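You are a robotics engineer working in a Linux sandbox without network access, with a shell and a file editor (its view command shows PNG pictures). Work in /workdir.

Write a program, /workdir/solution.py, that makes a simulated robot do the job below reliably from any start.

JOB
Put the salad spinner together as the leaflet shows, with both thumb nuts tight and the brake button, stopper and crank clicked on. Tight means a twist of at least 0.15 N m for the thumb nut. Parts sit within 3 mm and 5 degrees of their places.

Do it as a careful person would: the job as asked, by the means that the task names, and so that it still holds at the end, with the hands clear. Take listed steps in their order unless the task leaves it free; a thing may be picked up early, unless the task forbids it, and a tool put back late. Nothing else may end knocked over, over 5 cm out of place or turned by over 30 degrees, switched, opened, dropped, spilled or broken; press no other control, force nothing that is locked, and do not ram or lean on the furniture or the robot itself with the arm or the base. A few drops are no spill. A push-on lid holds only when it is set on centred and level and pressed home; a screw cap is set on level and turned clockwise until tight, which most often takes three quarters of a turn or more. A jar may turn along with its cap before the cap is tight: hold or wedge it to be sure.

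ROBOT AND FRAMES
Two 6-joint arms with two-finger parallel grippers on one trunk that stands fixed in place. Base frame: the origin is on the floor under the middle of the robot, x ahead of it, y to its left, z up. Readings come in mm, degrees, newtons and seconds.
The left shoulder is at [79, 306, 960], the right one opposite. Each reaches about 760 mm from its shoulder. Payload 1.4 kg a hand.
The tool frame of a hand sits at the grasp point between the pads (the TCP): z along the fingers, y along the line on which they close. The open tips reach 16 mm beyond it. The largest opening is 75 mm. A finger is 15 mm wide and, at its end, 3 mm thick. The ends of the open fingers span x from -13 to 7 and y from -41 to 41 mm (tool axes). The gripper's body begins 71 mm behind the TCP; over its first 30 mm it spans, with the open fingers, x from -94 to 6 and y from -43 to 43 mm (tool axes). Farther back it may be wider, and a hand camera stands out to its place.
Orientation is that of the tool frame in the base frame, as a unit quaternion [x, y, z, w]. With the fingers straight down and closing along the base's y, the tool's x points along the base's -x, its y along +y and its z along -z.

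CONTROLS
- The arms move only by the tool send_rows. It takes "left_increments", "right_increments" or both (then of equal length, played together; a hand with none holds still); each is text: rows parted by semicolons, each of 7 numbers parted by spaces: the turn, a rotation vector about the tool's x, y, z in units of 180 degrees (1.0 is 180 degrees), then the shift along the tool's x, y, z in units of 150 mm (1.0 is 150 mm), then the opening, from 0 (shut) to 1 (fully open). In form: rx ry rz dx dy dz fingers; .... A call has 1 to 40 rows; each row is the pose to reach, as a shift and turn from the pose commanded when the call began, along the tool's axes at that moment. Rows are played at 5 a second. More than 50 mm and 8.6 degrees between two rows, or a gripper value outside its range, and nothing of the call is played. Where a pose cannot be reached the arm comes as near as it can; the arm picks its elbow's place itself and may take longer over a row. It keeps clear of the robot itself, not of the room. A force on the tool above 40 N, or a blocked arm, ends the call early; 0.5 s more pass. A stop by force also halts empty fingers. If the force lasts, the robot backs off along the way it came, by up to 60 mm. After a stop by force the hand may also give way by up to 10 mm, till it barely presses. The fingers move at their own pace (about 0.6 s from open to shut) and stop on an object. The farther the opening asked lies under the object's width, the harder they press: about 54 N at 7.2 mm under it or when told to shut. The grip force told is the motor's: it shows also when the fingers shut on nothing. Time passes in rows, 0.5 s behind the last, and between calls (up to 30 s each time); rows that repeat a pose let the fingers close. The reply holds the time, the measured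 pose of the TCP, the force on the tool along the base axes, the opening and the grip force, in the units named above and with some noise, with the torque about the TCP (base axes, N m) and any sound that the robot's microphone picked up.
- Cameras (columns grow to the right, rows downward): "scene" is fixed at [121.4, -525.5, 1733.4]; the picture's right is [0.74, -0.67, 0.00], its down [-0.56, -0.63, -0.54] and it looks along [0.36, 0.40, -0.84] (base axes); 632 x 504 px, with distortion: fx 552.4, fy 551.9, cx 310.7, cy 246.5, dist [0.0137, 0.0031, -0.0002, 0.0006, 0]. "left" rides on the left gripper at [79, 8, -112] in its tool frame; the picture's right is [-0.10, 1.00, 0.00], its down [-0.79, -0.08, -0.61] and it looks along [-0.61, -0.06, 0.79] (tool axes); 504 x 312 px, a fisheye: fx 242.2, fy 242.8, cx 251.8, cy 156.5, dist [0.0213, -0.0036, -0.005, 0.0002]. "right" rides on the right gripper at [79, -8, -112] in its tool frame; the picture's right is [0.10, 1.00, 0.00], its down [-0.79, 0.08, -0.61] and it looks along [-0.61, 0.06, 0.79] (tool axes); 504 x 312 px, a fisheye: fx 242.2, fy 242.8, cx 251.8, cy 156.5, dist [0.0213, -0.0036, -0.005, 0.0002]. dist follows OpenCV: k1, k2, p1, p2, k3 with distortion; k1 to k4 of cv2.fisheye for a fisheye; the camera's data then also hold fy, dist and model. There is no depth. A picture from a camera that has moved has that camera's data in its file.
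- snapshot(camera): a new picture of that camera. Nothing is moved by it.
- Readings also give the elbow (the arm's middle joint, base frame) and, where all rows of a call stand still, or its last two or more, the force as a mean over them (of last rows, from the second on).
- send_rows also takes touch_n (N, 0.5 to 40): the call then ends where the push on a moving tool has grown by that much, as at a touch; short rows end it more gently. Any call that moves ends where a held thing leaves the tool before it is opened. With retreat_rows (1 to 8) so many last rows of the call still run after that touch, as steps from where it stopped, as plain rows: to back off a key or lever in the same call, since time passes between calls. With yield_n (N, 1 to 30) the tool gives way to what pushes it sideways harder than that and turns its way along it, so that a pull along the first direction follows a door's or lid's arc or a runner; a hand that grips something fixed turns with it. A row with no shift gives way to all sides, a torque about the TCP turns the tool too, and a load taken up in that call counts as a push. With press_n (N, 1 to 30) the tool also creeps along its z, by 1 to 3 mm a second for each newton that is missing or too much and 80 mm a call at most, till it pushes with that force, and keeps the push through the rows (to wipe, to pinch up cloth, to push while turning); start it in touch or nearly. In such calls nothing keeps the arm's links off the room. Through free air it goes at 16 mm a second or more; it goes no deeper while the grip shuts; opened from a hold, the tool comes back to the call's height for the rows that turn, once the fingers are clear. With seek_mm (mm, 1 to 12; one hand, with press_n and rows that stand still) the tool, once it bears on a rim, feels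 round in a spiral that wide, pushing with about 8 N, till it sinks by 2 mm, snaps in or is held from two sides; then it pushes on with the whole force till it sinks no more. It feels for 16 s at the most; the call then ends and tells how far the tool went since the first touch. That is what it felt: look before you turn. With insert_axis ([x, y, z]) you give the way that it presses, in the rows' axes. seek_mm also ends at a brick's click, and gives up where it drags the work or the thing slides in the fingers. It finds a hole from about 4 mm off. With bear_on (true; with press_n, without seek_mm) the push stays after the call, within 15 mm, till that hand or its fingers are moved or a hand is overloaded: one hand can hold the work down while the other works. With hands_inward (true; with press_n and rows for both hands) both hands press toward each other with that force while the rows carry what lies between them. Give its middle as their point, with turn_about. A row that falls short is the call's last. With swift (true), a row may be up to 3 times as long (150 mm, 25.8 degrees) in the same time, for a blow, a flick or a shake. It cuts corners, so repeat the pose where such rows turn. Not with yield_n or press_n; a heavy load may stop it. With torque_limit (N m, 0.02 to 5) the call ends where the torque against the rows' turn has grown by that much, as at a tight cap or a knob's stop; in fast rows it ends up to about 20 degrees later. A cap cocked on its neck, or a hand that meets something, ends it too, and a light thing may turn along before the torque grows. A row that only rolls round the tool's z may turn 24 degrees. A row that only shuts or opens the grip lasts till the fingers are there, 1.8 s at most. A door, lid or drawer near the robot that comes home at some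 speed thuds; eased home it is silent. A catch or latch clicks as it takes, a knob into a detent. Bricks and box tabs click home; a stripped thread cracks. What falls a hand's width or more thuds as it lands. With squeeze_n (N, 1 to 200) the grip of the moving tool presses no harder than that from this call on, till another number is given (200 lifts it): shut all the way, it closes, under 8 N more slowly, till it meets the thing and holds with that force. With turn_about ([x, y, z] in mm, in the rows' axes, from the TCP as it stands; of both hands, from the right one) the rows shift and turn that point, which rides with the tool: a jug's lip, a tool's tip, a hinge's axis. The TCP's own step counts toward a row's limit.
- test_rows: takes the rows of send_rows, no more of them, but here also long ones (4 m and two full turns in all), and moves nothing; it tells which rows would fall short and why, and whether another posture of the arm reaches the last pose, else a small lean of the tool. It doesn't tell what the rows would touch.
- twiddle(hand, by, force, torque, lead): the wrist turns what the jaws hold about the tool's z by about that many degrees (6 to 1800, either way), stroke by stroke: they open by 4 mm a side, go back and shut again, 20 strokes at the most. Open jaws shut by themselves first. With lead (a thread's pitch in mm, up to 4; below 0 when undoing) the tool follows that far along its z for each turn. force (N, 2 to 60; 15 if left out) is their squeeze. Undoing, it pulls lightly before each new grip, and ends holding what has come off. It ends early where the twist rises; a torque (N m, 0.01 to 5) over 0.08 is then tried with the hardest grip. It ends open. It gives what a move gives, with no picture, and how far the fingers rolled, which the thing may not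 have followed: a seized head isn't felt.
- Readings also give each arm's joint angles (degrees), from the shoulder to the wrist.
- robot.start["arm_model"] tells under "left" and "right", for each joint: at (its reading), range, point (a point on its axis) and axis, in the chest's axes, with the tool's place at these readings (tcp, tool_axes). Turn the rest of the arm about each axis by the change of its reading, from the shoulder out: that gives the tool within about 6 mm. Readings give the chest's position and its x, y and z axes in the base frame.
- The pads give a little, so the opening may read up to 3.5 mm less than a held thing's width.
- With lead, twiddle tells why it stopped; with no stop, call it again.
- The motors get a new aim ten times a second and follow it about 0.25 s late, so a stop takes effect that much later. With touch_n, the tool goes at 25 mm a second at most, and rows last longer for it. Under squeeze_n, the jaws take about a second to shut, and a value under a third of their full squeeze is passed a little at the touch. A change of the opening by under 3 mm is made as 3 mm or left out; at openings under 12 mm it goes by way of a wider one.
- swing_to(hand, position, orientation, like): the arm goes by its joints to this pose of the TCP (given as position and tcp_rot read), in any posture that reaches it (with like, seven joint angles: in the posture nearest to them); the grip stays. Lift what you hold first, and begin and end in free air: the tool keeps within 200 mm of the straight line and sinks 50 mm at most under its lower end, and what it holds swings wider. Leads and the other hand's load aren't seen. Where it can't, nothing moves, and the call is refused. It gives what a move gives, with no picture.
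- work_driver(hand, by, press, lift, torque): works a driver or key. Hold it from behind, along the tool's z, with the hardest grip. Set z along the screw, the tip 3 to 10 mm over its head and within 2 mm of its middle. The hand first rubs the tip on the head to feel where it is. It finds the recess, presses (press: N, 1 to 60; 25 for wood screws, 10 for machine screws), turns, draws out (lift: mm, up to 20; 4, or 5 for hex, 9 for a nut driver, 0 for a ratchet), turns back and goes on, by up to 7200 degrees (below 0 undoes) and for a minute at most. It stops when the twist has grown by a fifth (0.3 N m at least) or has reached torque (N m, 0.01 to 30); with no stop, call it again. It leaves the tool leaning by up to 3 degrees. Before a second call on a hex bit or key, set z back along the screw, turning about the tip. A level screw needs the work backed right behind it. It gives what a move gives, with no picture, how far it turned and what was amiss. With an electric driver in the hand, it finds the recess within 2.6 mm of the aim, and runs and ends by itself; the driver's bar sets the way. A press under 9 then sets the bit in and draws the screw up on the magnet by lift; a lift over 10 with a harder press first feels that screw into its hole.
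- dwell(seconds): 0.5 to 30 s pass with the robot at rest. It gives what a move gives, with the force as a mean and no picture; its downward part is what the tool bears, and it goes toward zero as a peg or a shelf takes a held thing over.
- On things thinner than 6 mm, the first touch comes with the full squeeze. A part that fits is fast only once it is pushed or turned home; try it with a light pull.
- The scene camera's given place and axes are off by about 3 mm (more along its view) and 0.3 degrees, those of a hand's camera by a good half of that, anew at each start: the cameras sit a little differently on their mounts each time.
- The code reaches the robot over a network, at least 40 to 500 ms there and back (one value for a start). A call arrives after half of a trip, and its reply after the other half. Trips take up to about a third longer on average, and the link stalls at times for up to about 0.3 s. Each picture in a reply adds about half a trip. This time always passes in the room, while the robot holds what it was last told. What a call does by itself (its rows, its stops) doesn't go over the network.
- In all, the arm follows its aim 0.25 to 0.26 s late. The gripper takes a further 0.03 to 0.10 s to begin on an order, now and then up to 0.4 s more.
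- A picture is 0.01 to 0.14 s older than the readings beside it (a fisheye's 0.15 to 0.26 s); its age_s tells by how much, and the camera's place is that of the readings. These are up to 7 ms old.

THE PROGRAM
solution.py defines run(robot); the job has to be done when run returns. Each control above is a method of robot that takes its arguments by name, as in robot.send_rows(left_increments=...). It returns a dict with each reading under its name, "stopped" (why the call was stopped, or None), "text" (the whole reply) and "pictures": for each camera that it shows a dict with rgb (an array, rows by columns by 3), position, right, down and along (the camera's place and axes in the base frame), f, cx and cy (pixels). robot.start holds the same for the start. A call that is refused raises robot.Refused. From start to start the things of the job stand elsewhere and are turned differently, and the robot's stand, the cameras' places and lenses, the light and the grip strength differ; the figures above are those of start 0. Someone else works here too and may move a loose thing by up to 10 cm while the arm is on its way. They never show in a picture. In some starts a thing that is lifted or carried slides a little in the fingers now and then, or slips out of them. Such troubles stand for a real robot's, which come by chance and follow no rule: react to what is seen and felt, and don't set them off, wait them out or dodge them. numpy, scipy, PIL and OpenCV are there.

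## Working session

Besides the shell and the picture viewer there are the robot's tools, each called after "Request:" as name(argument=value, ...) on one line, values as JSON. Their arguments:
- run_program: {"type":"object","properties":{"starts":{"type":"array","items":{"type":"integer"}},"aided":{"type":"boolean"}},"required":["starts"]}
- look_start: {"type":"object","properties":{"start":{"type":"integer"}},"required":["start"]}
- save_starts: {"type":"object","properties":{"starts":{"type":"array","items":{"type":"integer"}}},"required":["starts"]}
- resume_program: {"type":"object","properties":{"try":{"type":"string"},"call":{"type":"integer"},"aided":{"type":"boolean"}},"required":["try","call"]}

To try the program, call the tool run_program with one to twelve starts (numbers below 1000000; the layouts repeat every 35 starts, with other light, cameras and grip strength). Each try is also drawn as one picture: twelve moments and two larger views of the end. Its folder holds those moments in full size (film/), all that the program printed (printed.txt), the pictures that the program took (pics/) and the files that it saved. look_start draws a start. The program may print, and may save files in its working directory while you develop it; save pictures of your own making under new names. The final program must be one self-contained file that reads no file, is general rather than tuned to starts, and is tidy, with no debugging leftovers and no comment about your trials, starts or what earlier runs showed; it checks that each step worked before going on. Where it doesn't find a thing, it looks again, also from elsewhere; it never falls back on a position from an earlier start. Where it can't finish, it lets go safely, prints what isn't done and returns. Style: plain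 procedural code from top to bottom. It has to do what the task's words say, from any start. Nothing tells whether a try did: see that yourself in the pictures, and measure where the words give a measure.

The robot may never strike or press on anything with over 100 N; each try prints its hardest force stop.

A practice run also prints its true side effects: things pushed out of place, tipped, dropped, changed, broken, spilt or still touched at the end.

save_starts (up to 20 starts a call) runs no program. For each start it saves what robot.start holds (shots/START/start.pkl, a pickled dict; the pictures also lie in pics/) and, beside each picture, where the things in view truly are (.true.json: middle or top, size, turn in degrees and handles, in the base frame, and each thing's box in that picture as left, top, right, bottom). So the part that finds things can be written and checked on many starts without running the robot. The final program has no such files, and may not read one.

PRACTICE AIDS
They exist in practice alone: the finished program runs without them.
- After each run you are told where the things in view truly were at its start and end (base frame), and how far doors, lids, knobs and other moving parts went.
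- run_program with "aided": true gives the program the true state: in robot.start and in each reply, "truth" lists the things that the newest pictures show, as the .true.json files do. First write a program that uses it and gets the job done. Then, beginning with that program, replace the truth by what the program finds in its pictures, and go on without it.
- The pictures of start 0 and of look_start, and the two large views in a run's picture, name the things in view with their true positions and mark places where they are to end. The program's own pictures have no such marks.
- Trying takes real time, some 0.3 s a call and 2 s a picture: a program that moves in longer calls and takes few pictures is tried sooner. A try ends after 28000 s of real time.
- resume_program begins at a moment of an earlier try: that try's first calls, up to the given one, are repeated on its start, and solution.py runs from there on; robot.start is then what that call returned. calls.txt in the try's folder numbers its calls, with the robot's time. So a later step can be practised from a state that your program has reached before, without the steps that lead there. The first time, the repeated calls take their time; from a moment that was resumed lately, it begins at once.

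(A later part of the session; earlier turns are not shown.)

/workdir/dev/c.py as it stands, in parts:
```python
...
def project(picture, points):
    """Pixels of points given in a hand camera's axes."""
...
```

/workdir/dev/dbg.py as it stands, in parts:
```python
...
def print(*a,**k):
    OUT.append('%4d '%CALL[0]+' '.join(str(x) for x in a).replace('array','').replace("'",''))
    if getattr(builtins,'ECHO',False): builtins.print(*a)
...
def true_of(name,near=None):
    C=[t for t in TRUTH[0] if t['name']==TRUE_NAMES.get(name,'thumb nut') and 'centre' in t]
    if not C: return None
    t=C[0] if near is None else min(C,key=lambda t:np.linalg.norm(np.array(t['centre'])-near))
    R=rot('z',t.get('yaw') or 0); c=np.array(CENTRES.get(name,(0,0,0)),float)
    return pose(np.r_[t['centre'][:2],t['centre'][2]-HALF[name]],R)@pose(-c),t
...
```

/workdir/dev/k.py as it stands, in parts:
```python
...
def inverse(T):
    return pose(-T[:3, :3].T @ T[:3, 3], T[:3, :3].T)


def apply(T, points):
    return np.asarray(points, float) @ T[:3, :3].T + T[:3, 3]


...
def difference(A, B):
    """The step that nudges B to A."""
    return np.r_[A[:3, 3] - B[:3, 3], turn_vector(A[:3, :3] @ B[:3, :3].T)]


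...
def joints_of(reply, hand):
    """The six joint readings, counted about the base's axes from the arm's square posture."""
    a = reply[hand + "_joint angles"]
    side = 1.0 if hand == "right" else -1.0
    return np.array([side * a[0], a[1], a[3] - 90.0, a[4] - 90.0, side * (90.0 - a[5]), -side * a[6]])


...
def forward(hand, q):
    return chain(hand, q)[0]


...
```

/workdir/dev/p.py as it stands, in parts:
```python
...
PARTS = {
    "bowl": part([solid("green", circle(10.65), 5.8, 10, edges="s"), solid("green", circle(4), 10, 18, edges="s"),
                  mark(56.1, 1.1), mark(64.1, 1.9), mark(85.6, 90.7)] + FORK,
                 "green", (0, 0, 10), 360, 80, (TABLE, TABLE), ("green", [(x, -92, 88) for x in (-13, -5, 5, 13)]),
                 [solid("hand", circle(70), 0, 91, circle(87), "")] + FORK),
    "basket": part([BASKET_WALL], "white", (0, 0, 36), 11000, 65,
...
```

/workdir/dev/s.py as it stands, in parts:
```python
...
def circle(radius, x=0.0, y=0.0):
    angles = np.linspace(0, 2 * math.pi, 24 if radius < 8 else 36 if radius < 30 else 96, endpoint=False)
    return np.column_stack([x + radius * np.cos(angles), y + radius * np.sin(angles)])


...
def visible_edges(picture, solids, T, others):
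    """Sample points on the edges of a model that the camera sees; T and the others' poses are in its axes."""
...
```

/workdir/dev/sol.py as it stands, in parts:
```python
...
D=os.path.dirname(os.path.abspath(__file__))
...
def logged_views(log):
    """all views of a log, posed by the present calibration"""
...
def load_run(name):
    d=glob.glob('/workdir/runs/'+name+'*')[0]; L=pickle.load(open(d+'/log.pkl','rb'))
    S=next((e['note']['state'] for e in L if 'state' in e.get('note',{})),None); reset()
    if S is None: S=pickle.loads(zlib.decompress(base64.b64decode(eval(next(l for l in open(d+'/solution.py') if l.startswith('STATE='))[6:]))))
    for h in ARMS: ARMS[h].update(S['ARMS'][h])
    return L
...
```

```bash
cd /workdir/runs; grep -v 'arrive\|  off \|landed\|press\|  turn\|stroke' 035_start31/out.txt | cut -c1-150 | sed -n '191,225p'; echo; grep -v 'arrive\|  off \|landed\|press' 035_start9/out.txt | cut -c1-150 | sed -n '/== idler/,$p' | head -60
```

```text
 857   insert crank attempt 0 height -0.7
 860   !! stopped in row 15 (right hand): the arm was blocked; the commanded pose is now the measured one None
 860 the right arm was stopped: stopped in row 15 (right hand): the arm was blocked; the commanded pose is now the measured one; trying again
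 874   look crank right (q0.88, ([ 1.6,  2.8, -0. , -0. ,  0. , -1.3]), E[1.1 0.7 0.5 y-1 t0])
 874 plan crank right cost 6.9 grip [0. 0. 3.] q [ -4.  67. -34. -71.  11.  13.] [ 40.  53. -33. -59.  -6.  -7.] tilt 40
 876   pick look crank q0.77 [-0.5 -1.9 -0.  -0.   0.  -0.8] E[0.6 -1.2 0.5 y-2 t0]
 878   pick look crank q0.60 [-0.7 -0.6 -0.   0.  -0.  -0.3] E[-0.1 -1.9 0.5 y-2 t0]
 885   held crank q0.60 [ 0.8  0.   0.  -0.4  1.3 -1.4] gap 48.8 E[-2.4 -1.7 0.4 y-1 t2]
 887   held crank q0.61 [ 0.   0.   0.   0.3 -0.3  0.7] gap 48.8 E[0.0 -2.8 4.2 y-1 t1]
 887   hover lid (q0.81, ([1. , 0.4, 1. , 0.2, 0.2, 3.5]), E[2.9 1.0 3.6 y4 t0])
 889   held crank q0.62 [-0.1 -0.2  0.   0.5  0.5  1. ] gap 48.8 E[0.7 -2.1 3.2 y1 t0]
 889   hover lid (q0.69, ([-0.2, -0.3, -0.6,  0.3,  0.2,  1.4]), E[2.8 0.7 2.8 y5 t0])
 897   lowered [-1.2 -1.6  8.8 -0.6  0.5 -0.1] [-1.5, -1.5, 1.3]
 901   insert crank attempt 0 height 7.5
 905   held crank q0.43 [-0.5 -2.5  0.   0.1  0.3 -0.8] gap 48.8 E[-2.6 -2.8 2.1 y1 t11]
 905   hover lid (q0.79, ([-1.1,  0.6,  0.7,  0.2,  0.2, -0.1]), E[1.7 1.2 3.3 y5 t0])
 908   lowered [-0.9 -0.4  5.9 -0.4  0.3 -0.1] [0.3, 0.4, 1.2]
 913   insert crank attempt 1 height 3.8
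 915   !! stopped in row 15 (right hand): the arm was blocked; the commanded pose is now the measured one None
 915 the right arm was stopped: stopped in row 15 (right hand): the arm was blocked; the commanded pose is now the measured one; trying again
 928   look crank right (q0.55, ([-8.4,  0.1, -0. , -0. ,  0. , -0.1]), E[-7.3 0.6 7.3 y-0 t0])
 928 plan crank right cost 7.0 grip [0. 0. 3.] q [ -4.  65. -30. -72.  11.  13.] [ 39.  54. -35. -58.  -2.  -2.] tilt 40
 930   pick look crank q0.80 [ 8.1 -2.7 -6.8 -0.   0.  -0.7] E[0.9 -2.1 0.5 y-1 t0]
 932   pick look crank q0.68 [-0.8 -0.4 -0.  -0.   0.  -0.3] E[0.1 -2.6 0.5 y-1 t0]
 939   held crank q0.69 [-0.5  0.5  0.  -0.5  0.7 -1.6] gap 49.2 E[-2.1 -1.4 0.5 y-0 t0]
 941   held crank q0.70 [ 0.3  0.2  0.   0.  -0.2  0.9] gap 49.2 E[-0.4 -2.5 4.8 y0 t1]
 941   hover lid (q0.64, ([-0.8, -1.4,  0.5,  0.1,  0.2,  1.3]), E[1.9 1.8 3.5 y7 t0])
 943   held crank q0.76 [ 0.  -0.   0.  -0.   0.  -0.2] gap 49.2 E[-0.6 -3.6 4.5 y-0 t1]
 943   hover lid None
 947   lowered [ 0.1  0.6  9.1 -0.1 -0.2 -0. ] [-2.4, -1.7, 1.0]
 951   insert crank attempt 0 height 8.5
 955   held crank q0.77 [-0.2  0.   0.  -0.   0.1 -0.3] gap 49.2 E[-0.3 -2.4 3.6 y0 t1]
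 955   hover lid None
 958   lowered [-0.4  0.6  8.8 -0.2  0.1  0. ] [-2.3, -2.0, 2.0]
 962   insert crank attempt 1 height 8.3

 437 == idler gear call 437 t 1099.8
 439   look drive gear left (q0.69, ([ 3.9, -0.8, -0. ,  0. ,  0. , -0. ]), E[1.1 0.7 -0.0 y0 t0])
 439 plan drive gear right cost 0.3 grip [ 0.  0. 16.] q [ 60.  58. -28. -41.   1.  -2.] [ 38.  31.  -1. -41.  -2. -18.] tilt 8
 442   pick look drive gear q0.55 [ 1.6  3.8 -0.  -0.   0.  -0. ] E[2.8 4.5 -0.0 y0 t0]
 444   pick look drive gear q0.61 [-1.4 -0.2  0.   0.   0.  92.8] E[1.4 4.2 -0.0 y0 t0]
 451   held drive gear q0.48 [ 1.   0.8 -0.   1.1 -0.3 -0. ] gap 8.2 E[2.0 4.4 0.7 y0 t1]
 453   held drive gear q0.36 [ 0.4  2.7  0.  -0.2  0.1 -0. ] gap 8.2 E[4.3 0.8 -2.7 y0 t2]
 453   hover lid (q0.80, ([ 0.8,  0.6, -0.2,  0.6,  0.3,  0.2]), E[1.6 0.8 0.3 y0 t0])
 455   held drive gear q0.40 [ 0.4  2.7  0.   0.   0.2 -0. ] gap 8.2 E[6.7 2.0 -1.6 y0 t1]
 455   hover lid (q0.86, ([ 0.1, -0.2,  0.3,  0.4,  0.2,  0. ]), E[1.7 0.6 0.2 y0 t0])
 459   lowered [-0.2 -0.6  7.5 -0.2  0.1  0.2] [-1.7, -1.4, 1.1]
 463   insert drive gear attempt 0 height 7.2
 467   held drive gear q0.31 [-0.1  0.   0.  -0.1 -0.  -0. ] gap 8.3 E[6.5 1.6 -1.4 y0 t2]
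 467   hover lid (q0.87, ([-0.6,  0.4,  0.5,  0.5,  0.3,  0.2]), E[1.1 1.0 0.4 y0 t0])
 475   lowered [-1.3 -0.1  6.9 -0.3  0.7  0.2] [-2.2, -1.5, 1.5]
 480   insert drive gear attempt 1 height 7.1
 484   held drive gear q0.35 [-0.7  0.4  0.  -0.3 -0.3  0. ] gap 8.3 E[5.6 2.9 -1.0 y0 t2]
 484   hover lid (q0.83, ([-0.9,  0.7,  0.1,  0.4,  0.3,  0. ]), E[0.2 1.6 0.1 y0 t0])
 487   lowered [-1.1 -0.4  7.5 -0.2  0.5  0.1] [-0.1, -0.6, 1.0]
 492   insert drive gear attempt 2 height 7.6
 496   held drive gear q0.31 [-0.   0.7 -0.   0.   0.3  0. ] gap 8.2 E[5.3 2.3 -1.1 y0 t1]
 496   hover lid (q0.79, ([ 0. , -0.3,  0.3,  0.4,  0.3, -0.1]), E[0.2 1.4 0.1 y0 t0])
 502   lowered [-2.2 -0.6  7.4 -0.2  0.8  0.3] [-0.3, -1.3, 1.9]
 506   insert drive gear attempt 3 height 7.5
 510   held drive gear q0.30 [-0.2  0.6  0.   0.2  0.1 -0. ] gap 8.2 E[5.1 2.9 -1.6 y0 t1]
 510   hover lid (q0.78, ([-0.3,  0. ,  0.8,  0.6,  0.2, -0.4]), E[-0.1 1.4 0.4 y-0 t0])
 514   lowered [-0.7 -1.2  6.8 -0.2  0.4 -0.1] [-0.5, -0.5, 2.6]
 518   insert drive gear attempt 4 height 7.2
 520 the drive gear wont go into its place; trying again
 532   look drive gear left (q0.58, ([-6.7, -6.1, -0. ,  0. , -0. ,  0. ]), E[2.4 5.3 5.6 y0 t29])
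 532 plan drive gear right cost 0.3 grip [ 0.  0. 16.] q [ 61.  56. -26. -41.   3.  13.] [ 39.  31.  -1. -41.   0.  -4.] tilt 8
 535   pick look drive gear q0.63 [ 1.9  1.4  0.   0.  -0.  -0. ] E[4.3 6.7 5.6 y0 t29]
 537 the drive gear isnt where it was; trying again
 543   look drive gear left None
 545   look drive gear left (q0.54, ([-0.1, -4.1, -0. ,  0. , -0. , -0. ]), E[4.2 2.7 5.6 y0 t29])
 545 plan drive gear right cost 0.3 grip [ 0.  0. 16.] q [ 61.  55. -25. -41.   3.  13.] [ 39.  31.  -1. -41.   0.  -4.] tilt 8
 548   pick look drive gear q0.55 [ 0.3  3.5  0.   0.  -0.  -0. ] E[4.6 6.2 5.6 y0 t29]
 550 the drive gear isnt where it was; trying again
 556   look drive gear left None
 558   look drive gear left (q0.62, ([-0.4, -3.2, -0. ,  0. , -0. , -0. ]), E[4.2 3.0 5.6 y0 t29])
 558 plan drive gear right cost 0.3 grip [ 0.  0. 16.] q [ 61.  55. -25. -41.   3.  13.] [ 39.  31.  -1. -41.   0.  -4.] tilt 8
 561   pick look drive gear q0.55 [ 1.1  2.4  0.   0.  -0.   0. ] E[5.3 5.4 5.6 y0 t29]
 563   pick look drive gear q0.50 [-0.8  1.1  0.   0.  -0.   0. ] E[4.5 6.5 5.6 y0 t29]
 566 the grip on the drive gear is wrong; trying again
 572   look drive gear left None
 574   look drive gear left (q0.50, ([-7.1, -9.2, -0. ,  0. ,  0. ,  0. ]), E[2.4 3.3 6.6 y0 t22])
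 576   look drive gear left None
 578   look drive gear left (q0.54, ([-0.2,  4.1, -0. ,  0. , -0. ,  0. ]), E[2.2 7.5 6.6 y0 t22])
 578 plan drive gear right cost 0.4 grip [ 0.  0. 16.] q [ 61.  54. -23. -43.   2.  13.] [ 39.  31.  -1. -41.   0.  -3.] tilt 8
 581   pick look drive gear q0.53 [ 1.5 -4.5  0.   0.  -0.   0. ] E[3.7 3.0 6.6 y0 t22]
 583   pick look drive gear q0.57 [ 0.1  1.4 -0.   0.  -0.  -0. ] E[3.9 4.4 6.6 y0 t22]
 590   held drive gear q0.36 [-0.6  0.2 -0.   0.1 -0.2 -0. ] gap 8.3 E[3.0 5.7 6.4 y0 t21]
 592   held drive gear q0.52 [-0.2 -0.6  0.   1.   0.   0. ] gap 8.3 E[4.3 2.2 3.3 y0 t21]
 592   hover lid (q0.87, ([ 0.4, -0.6,  0. ,  1. , -0.1, -0.4]), E[0.3 0.8 0.2 y-1 t0])
 594   held drive gear q0.49 [-0.9  0.6 -0.   0.5 -0.1 -0. ] gap 8.3 E[4.1 3.1 3.8 y0 t20]
 594   hover lid (q0.89, ([0.2, 0.1, 0.3, 0.4, 0.3, 0.9]), E[0.6 1.0 0.4 y0 t0])
 598   lowered [-0.7 -1.2  7.8 -0.3  0.5 -0. ] [-1.8, -0.8, 3.3]
 602   insert drive gear attempt 0 height 8.2
 606   held drive gear q0.54 [-0.5 -0.4 -0.  -0.2 -0.2  0. ] gap 8.3 E[3.9 3.4 3.2 y0 t20]
 606   hover lid (q0.87, ([0.2, 0.4, 0.4, 0.4, 0.3, 0.2]), E[0.9 1.4 0.4 y-1 t0])
```

```bash
cd /workdir/runs; awk '$1>=440 && $1<=484' 035_start31/out.txt | grep -v arrive | cut -c1-160; grep stroke 035_start31/out.txt | cut -c1-150 | sed -n '1p;2p;8p;15p;20p'
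```

```text
 440     turn 150 M [-0.07, 0.03, 0.07] F [2.6, -0.7, 12.2] lag 0.9
 441     turn 175 M [-0.01, 0.08, 0.05] F [2.3, -1.0, 10.8] lag 0.9
 442     turn 180 M [-0.1, -0.23, 0.05] F [1.4, -0.3, 12.2] lag 1.1
 446   stroke left tilt 2 180 (q0.82, ([ 0.1,  0.4, -0.5, -0.1,  0.5,  0. ]), E[0.6 1.0 -0.9 y0 t0]) R[-0.1 -0.7 -6.0 y-16 t0]
 449     turn 25 M [0.16, 0.14, 0.04] F [-1.3, 0.1, 10.6] lag 1.1
 450     turn 50 M [0.13, 0.11, 0.04] F [-0.2, -0.2, 11.1] lag 1.2
 451     turn 75 M [-0.06, -0.21, 0.0] F [-3.3, 2.1, 9.6] lag 1.1
 452     turn 100 M [-0.05, -0.11, 0.09] F [-0.2, -0.6, 9.9] lag 1.0
 453     turn 125 M [-0.05, -0.13, 0.06] F [2.3, -0.5, 10.9] lag 1.1
 454     turn 150 M [0.01, 0.28, 0.05] F [3.5, -1.7, 11.3] lag 0.7
 455     turn 175 M [0.07, 0.31, 0.01] F [2.3, -0.2, 8.4] lag 0.4
 456     turn 180 M [-0.16, -0.04, 0.05] F [2.1, -0.8, 10.5] lag 0.9
 460   stroke left tilt 2 180 (q0.81, ([ 0.3, -0.3,  0.4,  0. ,  0.4, -0.1]), E[0.9 0.8 -0.6 y0 t0]) R[-0.1 -0.7 -7.0 y164 t0]
 464     turn 25 M [0.13, 0.07, 0.04] F [-1.5, -0.5, 10.1] lag 1.1
 465     turn 50 M [0.18, 0.14, 0.02] F [-1.8, 0.1, 10.5] lag 1.3
 466     turn 75 M [0.07, -0.02, 0.08] F [-3.1, 0.6, 11.3] lag 0.8
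 467     turn 100 M [-0.05, -0.05, 0.05] F [-0.3, -0.2, 12.3] lag 1.1
 468     turn 125 M [-0.06, -0.12, 0.01] F [3.0, -1.1, 11.5] lag 0.9
 469     turn 150 M [-0.06, -0.07, 0.02] F [2.2, -1.7, 11.1] lag 0.8
 470     turn 175 M [0.08, 0.3, 0.1] F [2.9, -1.2, 12.3] lag 0.7
 471     turn 180 M [0.06, 0.2, 0.13] F [3.4, -0.8, 11.7] lag 1.0
 475   stroke left tilt 2 180 (q0.86, ([-0. ,  0.1, -0.1, -0. ,  0.4,  0. ]), E[0.8 0.9 -0.6 y0 t0]) R[-0.1 -0.7 -7.0 y-16 t0]
 480     turn 25 M [0.24, 0.26, 0.27] F [-0.4, -1.0, 12.6] lag 2.9
 481     turn 30 M [-0.03, -0.13, 0.36] F [-2.1, 0.5, 18.5] lag 3.2
 483   tight after 2190.0
 484 == first nutT call 484 t 1164.7
 300   stroke left tilt 2 180 (q0.85, ([-2. , -1.8, -4.9, -0. ,  0.4,  0.7]), E[1.1 -0.6 -1.1 y-0 t0]) R[0.8 -0.5 -1.0 y-16 t0]
 316   stroke left tilt 2 180 (q0.82, ([ 0.3,  1.5,  0.6, -0. ,  0.4, -0. ]), E[1.4 0.9 -0.5 y-0 t0]) R[0.8 -0.5 -2.0 y164 t0]
 403   stroke left tilt 2 180 (q0.86, ([-0.2, -0.5,  0.2, -0.1,  0.4, -0.1]), E[0.6 1.1 -0.5 y0 t0]) R[-0.3 0.3 -5.0 y165 t0]
 534   stroke left tilt 2 180 (q0.89, ([-0.5,  0.5,  1. , -0.2,  0.7, -0.1]), E[0.9 1.7 0.8 y0 t0]) R[0.9 0.5 -2.0 y165 t0]
 608   stroke left tilt 2 180 (q0.87, ([-0.3,  0.5, -0.7, -0.2,  0.5, -0.3]), E[1.0 0.6 0.3 y-0 t0]) R[0.6 0.1 -4.0 y-7 t0]
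```

```bash
cd /workdir/dev; cat pics.py sol.py rep.py
```

```text
import sys,glob,cv2,numpy as np
d=glob.glob('/workdir/runs/'+sys.argv[1]+'*')[0]; sel=eval(sys.argv[2]); cols=int(sys.argv[3]) if len(sys.argv)>3 else 3
F=sorted(f for f in glob.glob(d+'/pics/*.png') if not f.split('/')[-1].startswith('000'))
F=F[sel] if isinstance(sel,slice) else [f for f in F if int(f.split('/')[-1].split('_')[0]) in sel]
box=eval(sys.argv[4]) if len(sys.argv)>4 else (0,0,504,240,1)
I=[]
for f in F:
    im=cv2.imread(f)[box[1]:box[3],box[0]:box[2]][::-1,::-1].copy(); im=cv2.resize(im,None,fx=box[4],fy=box[4],interpolation=cv2.INTER_CUBIC); cv2.putText(im,f.split('/')[-1][:5],(2,12),0,.45,(0,255,255)); I.append(im)
while len(I)%cols: I.append(I[0]*0)
cv2.imwrite('/tmp/a.png',np.vstack([np.hstack(I[i:i+cols]) for i in range(0,len(I),cols)]))
import os,sys
D=os.path.dirname(os.path.abspath(__file__))
import glob
for f in ['k.py','c.py','s.py','f.py','p.py','m.py','v.py','g.py','h.py']+sorted(os.path.basename(x) for x in glob.glob(D+'/j*.py'))+['dbg.py']:
    exec(compile(open(D+'/'+f).read(),f,'exec'))
del print
for h in ('left','right'): ARMS[h]=new_arm()
_s=open(D+'/lib.py').read(); exec(_s[_s.index('def draw'):_s.index('def rectify')])
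builtins.REPLAY=True
class Replay:
    class Refused(Exception): pass
    def __init__(s,path,first=0):
        s.log=pickle.load(open(glob.glob('/workdir/runs/'+path)[0]+'/log.pkl','rb')); s.i=first; s.start=s.log[first]['reply']
    def __getattr__(s,n):
        def f(**k):
            s.i+=1
            if s.i>=len(s.log) or s.log[s.i]['name']!=n: raise EOFError('replay diverged at %d: %s'%(s.i,n))
            return s.log[s.i]['reply']
        return f
def reset():
    THINGS.clear()
    for h in ('left','right'): ARMS[h]=new_arm()
def logged_views(log):
    """all views of a log, posed by the present calibration"""
    V=[]; gap={}
    for i,e in enumerate(log):
        for h in ARMS: gap[h]=e['reply'].get(h+'_finger_gap',gap.get(h))
        if e['name']=='snapshot':
            h=e['args']['camera']; p=e['reply']['pictures'][h]
            V.append(pose_view(dict(picture=p,image=balanced(p['rgb']),side=h,joints=solve_joints(h,camera_pose(p)@inverse(MOUNT[h])),gap=gap[h],call=i,truth=e['reply'].get('truth'))))
    return V
def true_pose(robot,n):
    t=robot.truth[TRUE_NAMES[n]]; R=rot('z',t['yaw']); return pose(np.r_[t['centre'][:2],t['foot_top_z'][0]],R)@pose(-np.array(CENTRES.get(n,(0,0,0)),float))
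def load_run(name):
    d=glob.glob('/workdir/runs/'+name+'*')[0]; L=pickle.load(open(d+'/log.pkl','rb'))
    S=next((e['note']['state'] for e in L if 'state' in e.get('note',{})),None); reset()
    if S is None: S=pickle.loads(zlib.decompress(base64.b64decode(eval(next(l for l in open(d+'/solution.py') if l.startswith('STATE='))[6:]))))
    for h in ARMS: ARMS[h].update(S['ARMS'][h])
    return L
def truth_pose(view,n):
    t=min((t for t in view['truth'] if t['name']==TRUE_NAMES.get(n,'thumb nut')),key=lambda t:np.linalg.norm(t['centre']-view['tool'][:3,3]),default=None)
    return t and pose(np.r_[t['centre'][:2],t['foot_top_z'][0]],rot('z',t['yaw']))@pose(-np.array(CENTRES.get(n,(0,0,0)),float))
from sol import *
d=glob.glob('/workdir/runs/'+sys.argv[1]+'*')[0]; L=pickle.load(open(d+'/log.pkl','rb')); f=L[0].get('first',0)
for i in range(int(sys.argv[2])-f,min(len(L),int(sys.argv[3])+1-f)):
    e=L[i]; r=e['reply']; n=e.get('note',{})
    if e['name']=='snapshot': continue
    h=n.get('hand') or e['args'].get('hand') or ('left' if 'left_increments' in e['args'] else 'right')
    extra=[l for l in r['text'].split('\n') if not l.startswith(('left_','right_','time','chest'))]
    print(i+f,e['name'][:5],'q',joints_of(r,h).round(1),'q-cmd',(joints_of(r,h)-n['cmd']).round(1) if 'cmd' in n else '','p',r[h+'_position'],'F',r[h+'_force'],'M',r[h+'_ft_torque'],'gap',r[h+'_finger_gap'],*extra)
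```

```bash
cd /workdir/dev; cat > ov.py <<'E'
"""ov.py RUN calls name [zoom] : crops of the snapshots at these calls, with the model drawn at the true pose (relative to the calibrated camera)"""
from sol import *
L=load_run(sys.argv[1]); f=L[0].get('first',0); calls=eval(sys.argv[2]); name=sys.argv[3]; z=float(sys.argv[4]) if len(sys.argv)>4 else 3; half=int(sys.argv[5]) if len(sys.argv)>5 else 55
V=[v for v in logged_views(L) if v['call']+f in calls]; I=[]
for v in V:
    TRUTH[0]=v['truth']; r=true_of(name,v['tool'][:3,3])
    c=project(v['picture'],apply(inverse(v['camera']),apply(r[0],PARTS[name]['seed']))) if r else np.array([252,146])
    x0=int(np.clip(c[0]-half,0,504-2*half)); y0=int(np.clip(c[1]-half,0,312-2*half))
    im=cv2.resize(v['picture']['rgb'][y0:y0+2*half,x0:x0+2*half,::-1],None,fx=z,fy=z,interpolation=cv2.INTER_CUBIC)
    if r and len(sys.argv)>6:
        e=visible_edges(v['picture'],PARTS[name]['solids'],inverse(v['camera'])@r[0],v['hand'])
        for p in e['pixel']: cv2.circle(im,tuple(np.round((p-[x0,y0]+.5)*z-.5).astype(int)),1,(0,0,255),-1)
    im=im[::-1,::-1].copy(); cv2.putText(im,str(v['call']+f),(2,12),0,.45,(0,255,255)); I.append(im)
cols=4
while len(I)%cols: I.append(I[0]*0)
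cv2.imwrite('/tmp/a.png',np.vstack([np.hstack(I[i:i+cols]) for i in range(0,len(I),cols)]))
E
python3 ov.py 035_start9 "[439,442,444,451,453,455,532,592]" "drive gear" 3 55 1
```

```text
(no output)
```

View /tmp/a.png

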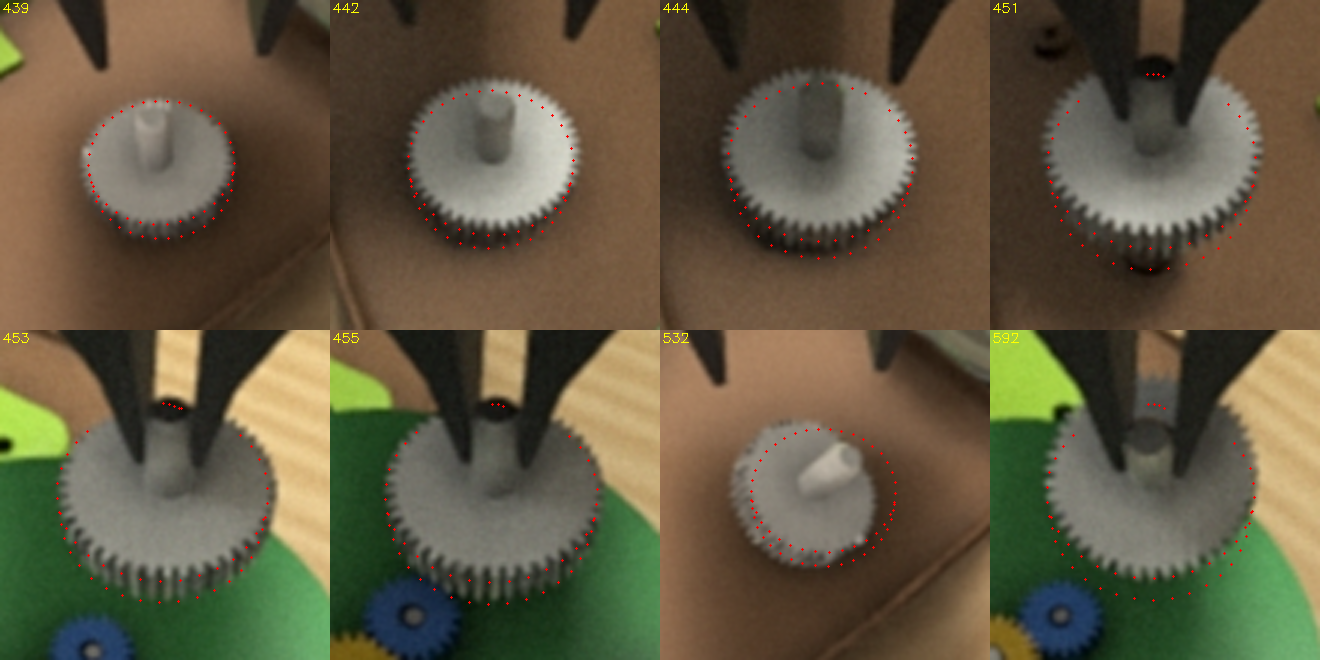

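```bash
cd /workdir/dev; awk '$1>=803 && $1<=862' ../runs/035_start31/out.txt | cut -c1-150 | grep -v 'look\|held\|hover'; python3 rep.py 035_start31 808 812 | cut -c1-260; python3 rep.py 035_start31 856 860 | cut -c1-260;  python3 rep.py 035_start31 794 797 | cut -c1-260; python3 ov.py 035_start31 "[805,807,817,821,823,844,848,905]" crank 2.2 75
```

```text
 803 plan crank right cost 7.2 grip [0. 0. 3.] q [ -1.  70. -39. -69. -11. -14.] [ 37.  53. -32. -59.   6.   7.] tilt 40
 808   landed [-2.1 -2.2 -1.9]
 809     arrive [ 1.6 -1.8  1.1]
 810     arrive [-3.1 -0.3 -3.3]
 811     arrive [4.2 0.8 7. ]
 812 the grip on the crank is wrong; trying again
 819 plan crank right cost 6.6 grip [0. 0. 3.] q [ -2.  67. -33. -73.   0.  -0.] [ 40.  53. -32. -59.  -6.  -7.] tilt 40
 824   landed [-1.  -0.3 -2.1]
 825     arrive [-1.2 -1.5 -3.8]
 826     arrive [-1.4  0.1 -0.9]
 827     arrive [7.4 0.9 8.7]
 828 the grip on the crank is wrong; trying again
 833 plan crank right cost 6.8 grip [0. 0. 3.] q [ -3.  67. -34. -71.  11.  13.] [ 40.  53. -33. -59.  -7.  -9.] tilt 40
 838   landed [ 2.5  1.5 -0.9]
 839     arrive [-2.3  0.4 -0.7]
 840     arrive [-1.2  0.6 -3.1]
 841     arrive [-2.5  0.3 -4.2]
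 850     arrive [-0.8  0.8 -3.1]
 850     off [ 0.53 -1.07] [-3.9 -0.3  0.   0. ]
 851     off [0.29 0.15] [-3.3  0.2  0.2 -0. ]
 852   lowered [-0.3 -0.5  8.8 -0.5  0.2 -0. ] [-1.6, -1.4, 2.3]
 853     press 0 4.0 [ 3.7  4.5 10.5  1.1 -1.5  0. ] F [3.0, 1.0, 1.3] 
 854     press 2 4.0 [-0.3  0.3  9.4  0.2 -0.4 -0.1] F [-0.1, -0.4, 1.8] 
 855     press 3 0.0 [-3.8 -2.5  0.7 -1.   0.9 -0. ] F [1.6, 1.3, 0.7] 
 856     press 3 0.0 [-2.  -0.9  0.2 -0.6  0.3 -0.1] F [-1.5, -0.9, 2.0] 
 857     press 5 0.0 [-1.4 -1.8 -0.7 -0.4  0.3 -0.1] F [1.1, 0.0, 4.3] 
 857   insert crank attempt 0 height -0.7
 858     press 9 0.0 [-2.1 -2.8 -2.1 -0.7  0.5 -0. ] F [-0.6, -0.3, 7.8] 
 859     press 13 0.0 [-3.7 -2.4 -3.8 -0.8  0.8  0. ] F [-1.2, -0.9, 9.8] 
 860   !! stopped in row 15 (right hand): the arm was blocked; the commanded pose is now the measured one None
 860 the right arm was stopped: stopped in row 15 (right hand): the arm was blocked; the commanded pose is now the measured one; trying again
808 send_ q [ -1.2  69.7 -39.6 -67.9 -11.7 -15.2] q-cmd [-0.3 -0.5  0.5 -0.1  0.3  0.1] p [682.1, -335.3, 765.8] F [1.3, 0.7, -0.1] M [-0.03, 0.04, 0.0] gap 65.1 right joints allow a turn about the tool's z of: [100.0, -130.0]
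809 send_ q [ -1.1  70.3 -40.4 -68.  -12.  -15.2] q-cmd [-0.2  0.2  0.3 -0.3 -0.   0.1] p [684.2, -334.9, 764.0] F [2.0, 0.8, -1.0] M [-0.03, 0.04, 0.02] gap 65.1 right joints allow a turn about the tool's z of: [100.0, -130.0]
810 send_ q [ -0.9  70.  -39.1 -68.2 -12.  -15.2] q-cmd [-0.  -0.1  1.5 -0.5  0.   0.1] p [679.4, -333.5, 759.7] F [1.8, -0.1, -0.6] M [0.0, 0.03, 0.02] gap 65.1 right joints allow a turn about the tool's z of: [100.0, -130.0]
811 send_ q [ -0.9  70.2 -41.2 -67.3 -11.9 -15.4] q-cmd [-0.  -0.  -0.   0.3  0.1 -0.1] p [686.7, -332.3, 770.0] F [-1.9, -0.3, 0.6] M [0.02, -0.04, 0.02] gap 65.1 right joints allow a turn about the tool's z of: [100.0, -130.0]
812 send_ q [ -0.9  70.1 -41.2 -67.5 -11.9 -15.4] q-cmd [-0.  -0.1 -0.   0.1  0.1 -0.1] p [687.4, -332.7, 770.5] F [0.3, -1.1, 0.2] M [0.01, 0.01, 0.02] gap 12.6 right joints allow a turn about the tool's z of: [100.0, -130.0]
856 send_ q [ 39.9  52.6 -31.8 -59.1  -5.3  -6.7] q-cmd [ 0.2 -0.7 -0.8 -1.3 -0.6 -0. ] p [522.3, 73.6, 873.8] F [-1.5, -0.9, 2.0] M [0.02, -0.04, -0.01] gap 49.2 right joints allow a turn about the tool's z of: [110.0, -120.0]
857 send_ q [ 39.8  52.4 -31.1 -59.7  -5.2  -6.7] q-cmd [ 0.1 -1.8 -0.7 -3.2 -0.5 -0.1] p [523.0, 72.8, 872.8] F [1.1, 0.0, 4.3] M [0.02, -0.02, 0.01] gap 49.2 right joints allow a turn about the tool's z of: [110.0, -120.0]
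858 send_ q [ 39.8  52.5 -31.2 -59.4  -5.1  -6.6] q-cmd [ 0.1 -3.4 -2.  -5.4 -0.6  0. ] p [522.4, 71.7, 871.5] F [-0.6, -0.3, 7.8] M [0.1, -0.05, -0.01] gap 49.2 right joints allow a turn about the tool's z of: [110.0, -120.0]
859 send_ q [ 39.9  52.6 -31.  -59.4  -5.1  -6.7] q-cmd [ 0.2 -5.  -3.1 -7.9 -0.8 -0.1] p [520.8, 72.1, 869.9] F [-1.2, -0.9, 9.8] M [0.09, -0.1, 0.0] gap 49.2 right joints allow a turn about the tool's z of: [110.0, -130.0]
860 send_ q [ 39.9  52.4 -31.  -59.9  -5.3  -6.9] q-cmd [  0.2  -6.9  -4.4 -10.8  -1.1  -0.3] p [522.9, 73.7, 872.9] F [-1.6, -0.2, 3.7] M [0.04, 0.01, 0.01] gap 49.2 right joints allow a turn about the tool's z of: [110.0, -120.0] stops so far: 1 stopped in r
794 send_ q [ 34.6  50.7 -29.8 -46.9  10.4  19. ] q-cmd [ 0.1 -3.4 -1.2 -3.4  0.7 -0. ] p [497.5, 20.8, 861.7] F [0.5, 1.1, 5.2] M [0.04, -0.02, -0.05] gap 20.4 right joints allow a turn about the tool's z of: [140.0, -100.0]
795 send_ q [ 34.6  51.1 -30.3 -46.4  10.3  19. ] q-cmd [ 0.1 -4.6 -2.7 -4.4  0.9 -0. ] p [497.0, 20.4, 860.4] F [-1.1, -0.1, 10.4] M [0.09, -0.03, 0.04] gap 20.4 right joints allow a turn about the tool's z of: [140.0, -100.0]
796 send_ q [ 34.6  51.1 -30.  -46.4  10.3  18.9] q-cmd [ 0.1 -6.2 -3.6 -5.8  1.3 -0.1] p [496.0, 20.2, 858.3] F [0.7, -2.1, 16.2] M [0.12, -0.09, 0.02] gap 20.4 right joints allow a turn about the tool's z of: [140.0, -100.0] heard: snap
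797 send_ q [ 34.6  50.6 -29.4 -48.1  10.8  18.7] q-cmd [ 0.1 -0.3  0.6 -0.   0.4 -0.3] p [499.4, 23.6, 862.0] F [-0.9, -0.3, 1.0] M [0.13, 0.08, 0.04] gap 20.4 right joints allow a turn about the tool's z of: [140.0, -100.0]
```

View /tmp/a.png

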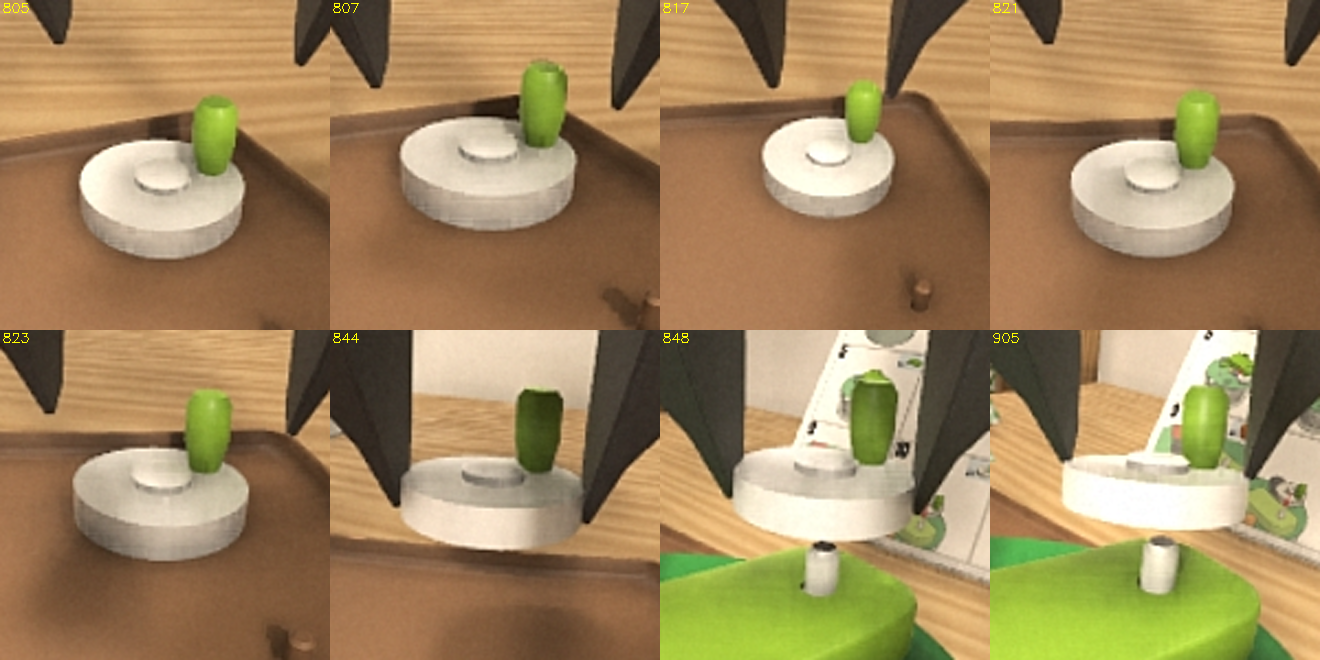

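```bash
cd /workdir/dev; cat > t28.py <<'E'
from sol import *
for d in sorted(glob.glob('/workdir/runs/03*'))+sorted(glob.glob('/workdir/runs/02[5-9]*')):
    try: L=pickle.load(open(d+'/log.pkl','rb'))
    except Exception: continue
    out=[]
    for i,e in enumerate(L):
        n=e.get('note',{})
        if 'cmd' in n:
            h=n['hand']; q=joints_of(e['reply'],h); D=difference(forward(h,n['cmd']),forward(h,q))
            if np.linalg.norm(D[:3])>50 or e['reply']['stopped']: out.append((np.linalg.norm(D[:3]),np.linalg.norm(D[3:]),i,(q-n['cmd']).round(1),e['reply'][h+'_force'][2],(e['reply']['stopped'] or '')[:60]))
    for o in sorted(out,key=lambda o:-o[0])[:4]: print(d[-12:],'%.0f mm %.0f deg'%o[:2],*o[2:])
E
python3 t28.py
```

```text
/030_start33 52 mm 8 deg 99 [ 0.1 -5.1 -2.7  0.4  0.9 -0. ] 16.4 
/035_start31 132 mm 22 deg 860 [  0.2  -6.9  -4.4 -10.8  -1.1  -0.3] 3.7 stopped in row 15 (right hand): the arm was blocked; the com
/035_start31 113 mm 20 deg 915 [  0.1  -4.7  -3.5 -12.   -0.7   0. ] 0.1 stopped in row 15 (right hand): the arm was blocked; the com
/035_start31 96 mm 16 deg 859 [ 0.2 -5.  -3.1 -7.9 -0.8 -0.1] 9.8 
/035_start31 94 mm 16 deg 796 [ 0.1 -6.2 -3.6 -5.8  1.3 -0.1] 16.2 
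/028_start33 103 mm 17 deg 68 [ 0.1 -8.8 -5.  -2.9  0.3 -0.1] 26.5 
/028_start33 96 mm 15 deg 66 [ 0.  -8.  -4.7 -2.8  0.5  0. ] 22.7 
/028_start33 78 mm 13 deg 64 [ 0.1 -6.5 -3.7 -2.6  0.3 -0.1] 19.9 
/028_start33 58 mm 9 deg 62 [ 0.1 -4.8 -2.7 -2.   0.2 -0.1] 12.8 
/029_start33 135 mm 22 deg 39 [  0.2 -10.9  -6.5  -4.7   0.9  -0.2] 5.4 stopped in row 8 (right hand): the arm was blocked; the comm
/029_start33 110 mm 18 deg 37 [ 0.1 -8.9 -5.1 -4.   0.8 -0. ] 25.9 
/029_start33 93 mm 15 deg 35 [ 0.1 -7.4 -4.3 -3.6  0.6  0. ] 22.6 
/029_start33 78 mm 13 deg 33 [ 0.2 -6.  -3.9 -2.8  0.4  0. ] 17.9 
```

```bash
cd /workdir/dev; cat t27.py lay.py | head -70
```

```text
from sol import *
exec(open('lay.py').read())
def ground(L):
    tray=np.zeros(GRID.shape[:2],bool); xs=[]
    for n in ('first spinner tray','second spinner tray'):
        t=L.get(n)
        T=pose(t['centre'],rot('z',t['yaw'])) if t else THINGS['lid']@pose((46,-34,0))
        l=apply(inverse(T),GRID); tray|=(abs(l[...,0])<145)&(abs(l[...,1])<130)
    table=~tray&(GRID[...,0]>GRID[...,0][tray].min()-45)
    GROUND.update(tray=tray,known=table|tray,room=ndimage.distance_transform_edt(table,5.))
P=print
def print(*a): pass
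for s in range(int(sys.argv[1]),35,2):
    ground(layout(s)); t0=time.time(); B=THINGS['bowl']; sites=free_sites(); c=site_costs(np.concatenate([[B],sites])); o='%2d %4.0f %4.0f %4.0f n%2d now %3.0f best %3.0f'%(s,B[0,3],B[1,3],bearing(B[:3,0]),len(sites)//24,c[0],c.min())
    if c[0]>c.min()+15:
        try:
            p=plan_carry('bowl',sites,c[1:]-c.min())
            if c[0]>c.min()+p['cost']+8: B=THINGS['bowl']=p['goal']; o+=' ->%4.0f %4.0f %4.0f %s%2.0f/%2.0f'%(B[0,3],B[1,3],bearing(B[:3,0]),p['hand'][0],p['cost'],np.degrees(np.arccos(-p['hold'][2,2])))
        except Trouble: o+=' NOPLAN'
    o=o.ljust(64)+'%2.0fs'%(time.time()-t0)
    for n,S in SEATS.items():
        try:
            p=plan_carry(n,THINGS[S['base']]@S['poses']); THINGS[n]=p['goal']
            o+='%7s'%('%s%s%.0f/%.0f'%(p['hand'][0].upper()*(n not in SIDE[p['hand']]),'e'*(p['grip']['cost']>0),p['cost'],np.degrees(np.arccos(-p['hold'][2,2]))))
            if 'nut' in n:
                w=max((plan_stroke(h,apply(THINGS[n],(0,0,19)))+(h,) for h in ARMS)); o+='(%s%d/%2d)'%(w[3][0],5*len(w[2])-5,w[1])
        except Trouble: o+='    INF'; THINGS[n]=THINGS[S['base']]@S['poses'][0]
        if n=='lid': del THINGS['basket']
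    P(o,flush=True)
LAY=pickle.load(open('/workdir/dev/layouts.pkl','rb'))
def layout(s):
    reset(); L=LAY[s]
    for n in PARTS:
        t=L.get(TRUE_NAMES.get(n,{'first nut':'nutA','second nut':'nutB'}.get(n)))
        if t is None: THINGS[n]=pose([280,-260,740]); continue
        THINGS[n]=pose(np.r_[t['centre'][:2],t['foot_top_z'][0]],rot('z',t['yaw']))@pose(-np.array(CENTRES.get(n,(0,0,0)),float))
    return L
```

```bash
cd /workdir/dev; (python3 t27.py 0 | grep -v '^plan' > /tmp/t27a &  python3 t27.py 1 | grep -v '^plan' > /tmp/t27b; wait); sleep 5; sort -n /tmp/t27a /tmp/t27b | sed 's/n[0-9 ][0-9] now//; s/  */ /g' | cut -c1-175
```

```text
 0 457 -137 178 137 best 130 2s 6/40 6/24 6/40 R7/40 4/32 e16/40 3/24(r180/ 2) 1/16(r180/ 2) 5/32 1/16 0/8 7/40
 1 435 47 -107 33 best 9 -> 370 0 -60 r 2/10 4s 0/8 0/8 0/8 2/8 1/16 1/8 1/16(l180/ 2) 0/8(r180/ 2) 0/8 0/8 0/0 1/16
 2 555 -17 66 228 best 35 -> 450 40 15 l 1/13 4s 2/16 5/32 1/8 3/16 2/16 3/16 3/24(l180/ 2) 1/16(r180/10) 8/40 1/16 2/24 6/40
 3 432 -77 -74 33 best 8 -> 370 0 -60 r 2/10 4s 0/8 0/8 0/8 3/8 1/16 1/8 1/16(l180/ 2) 0/8(r180/ 2) 0/8 0/8 0/0 1/16
 4 406 -34 86 26 best 26 2s 1/16 2/0 1/16 6/16 0/8 9/0 1/8(r180/ 2) 1/16(r180/ 2) 5/32 0/8 2/16 2/24
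 5 493 -5 -89 57 best 15 -> 370 20 -30 r 1/13 4s 0/8 0/8 0/8 3/8 1/16 1/8 1/16(l180/ 2) 0/8(r180/ 2) 0/8 0/8 0/8 1/16
 6 423 9 -70 23 best 19 3s 1/16 1/16 1/8 2/16 2/24 3/16 2/24(l180/10) 0/8(r180/ 2) 1/16 1/16 0/8 4/32
 7 542 -24 -91 77 best 14 -> 410 20 -15 r 3/13 4s 1/8 0/8 0/8 1/8 1/16 2/8 2/24(l180/ 2) 0/8(r180/ 2) 8/40 0/8 0/8 2/24
 8 530 -144 -92 269 best 34 -> 410 -80 -105 r 0/10 4s 2/24 1/8 3/24 7/32 R2/24 e9/16 1/16(r180/ 2) 0/8(r180/ 2) 8/40 1/8 0/0 2/24
 9 408 -106 -85 30 best 5 -> 310 -60 -15 r 0/10 4s 0/8 0/0 0/8 2/8 R0/8 1/8 0/8(r180/ 2) 0/0(r180/ 2) 0/0 0/0 0/0 0/8
10 518 32 115 145 best 35 -> 450 40 15 l 3/19 4s 2/24 3/24 1/8 3/16 2/16 6/16 3/24(l180/ 2) 1/16(r180/10) 1/16 1/16 2/24 6/32
11 482 -17 -88 46 best 11 -> 390 20 -15 r 1/13 4s 0/8 0/8 0/8 1/8 1/16 2/8 1/16(l180/ 2) 0/8(r180/ 2) 24/40 0/8 0/8 1/16
12 520 10 -153 66 best 14 -> 410 20 -75 r 5/13 4s 1/8 1/16 0/8 2/8 1/16 2/8 2/24(l180/10) 0/8(r180/ 2) 4/32 2/16 0/8 2/24
13 437 -22 17 95 best 4 -> 310 0 -15 l 0/10 4s 0/0 0/0 0/0 1/0 0/8 1/0 0/8(r180/ 2) 0/0(r180/ 2) 0/0 0/0 0/0 0/8
14 561 -71 -78 149 best 49 -> 450 -60 -90 r 1/13 3s 2/24 3/24 2/24 7/32 R4/32 8/32 2/24(r150/18) 1/8(r180/ 2) 1/16 1/16 0/0 6/40
15 465 -9 90 40 best 11 -> 390 -20 60 l 1/13 4s 1/8 1/0 0/8 2/0 0/8 3/0 0/8(r180/ 2) 0/8(r180/ 2) 0/0 0/0 1/16 1/16
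16 417 -64 -87 36 best 16 -> 410 0 0 r 1/13 4s 1/16 0/8 0/8 3/16 2/16 3/16 1/16(l180/ 2) 0/8(r180/ 2) 2/24 0/8 1/8 2/24
17 373 -30 -17 10 best 6 4s 0/8 0/0 0/8 2/8 2/16 2/16 1/8(r180/ 2) 0/0(r180/ 2) 1/0 0/0 0/0 0/8
18 426 -175 172 24 best 6 -> 290 -80 -105 r 1/10 4s 0/8 0/0 1/8 1/8 R0/0 1/8 0/8(r180/ 2) 0/0(r180/ 2) 0/0 0/0 INF 1/16
19 484 -144 -90 45 best 38 4s 7/40 1/16 R4/32 R5/24 R0/8Re12/24 2/24(r160/18) 1/8(r180/ 2) 1/16 1/16 0/0 5/32
20 445 -103 18 41 best 9 -> 350 -40 15 r 1/10 4s 0/8 0/0 0/8 1/8 1/16 2/8 0/8(r180/ 2) 0/0(r180/ 2) 0/0 0/0 0/8 2/24
21 454 -91 165 47 best 17 -> 370 -40 165 r 2/10 4s 1/8 2/0 0/8 2/8 0/8 7/0 0/8(r180/ 2) 1/8(r180/ 2) 0/8 0/8 0/8 2/24
22 527 -7 102 207 best 47 -> 470 -60 -150 r 5/19 4s 4/32 4/24 3/24 12/40 2/24 e10/16 1/16(r180/10) 1/16(r180/10) 2/24 2/24 0/8 4/32
23 477 -4 -84 54 best 13 -> 390 -40 180 r 5/13 4s 1/16 2/8 1/16 4/16 0/8 4/8 0/8(r180/ 2) 1/16(r180/ 2) 1/16 1/16 0/8 1/16
24 407 -1 -7 12 best 7 4s 0/8 1/8 0/8 3/16 2/16 2/16 1/16(l180/ 2) 0/8(r180/ 2) 0/8 0/8 0/8 1/16
25 542 -19 -97 81 best 32 -> 450 60 0 l 4/13 4s 1/16 4/24 0/8 2/16 2/16 3/16 4/32(l180/ 2) 1/16(r180/10) 1/16 1/16 3/24 5/32
26 436 -146 -87 25 best 5 -> 290 -60 -45 r 0/10 4s 0/8 0/0 1/8 1/8 R0/8 1/8 0/8(r180/ 2) 0/0(r180/ 2) 1/8 0/0 0/0 1/8
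27 574 42 83 518 best 46 -> 450 100 -30 l 4/13 4s 2/24 3/24 0/8 2/8 1/16 6/16 6/40(l180/ 2) 2/24(l180/ 2) 8/40 4/32 2/24 6/32
28 520 54 -89 81 best 24 -> 430 40 -120 l 6/10 5s 1/16 5/32 0/8 2/0 1/8 3/8 3/24(l160/10) 2/24(l180/ 2) 7/40 4/32 0/8 2/24
29 402 -143 65 98 best 16 -> 350 -100 45 r 0/10 4s 1/16 1/0 1/16 R3/24 R0/8Re19/16 1/16(r180/ 2) 0/0(r180/ 2) 0/8 0/0 0/8 2/24
30 378 -17 -113 15 best 11 4s 0/8 2/16 0/8 2/8 1/16 2/8 1/16(r180/ 2) 0/8(r180/ 2) 2/24 1/16 0/8 2/16
31 592 45 76 528 best 132 -> 470 80 -45 l 6/26 3s 2/24 4/32 1/8 5/16 2/24 e9/8 6/40(l180/10) 2/24(l180/ 2) L3/8 4/32 2/16 6/40
32 466 -47 0 103 best 17 -> 410 0 0 r 0/10 4s 1/16 0/8 0/8 4/8 2/16 3/16 1/16(l180/ 2) 0/8(r180/ 2) 0/8 0/8 1/8 3/24
33 392 -60 -95 27 best 6 -> 330 -20 -30 r 1/10 4s 0/8 0/0 0/8 1/8 1/16 1/8 0/8(r180/ 2) 0/0(r180/ 2) 1/8 0/0 0/0 0/8
34 458 -3 112 109 best 31 -> 450 20 45 l 2/13 4s 2/16 4/24 1/16 8/8 1/16 5/8 1/16(l180/ 2) 2/16(r160/18) 0/8 0/8 4/24 4/32
```

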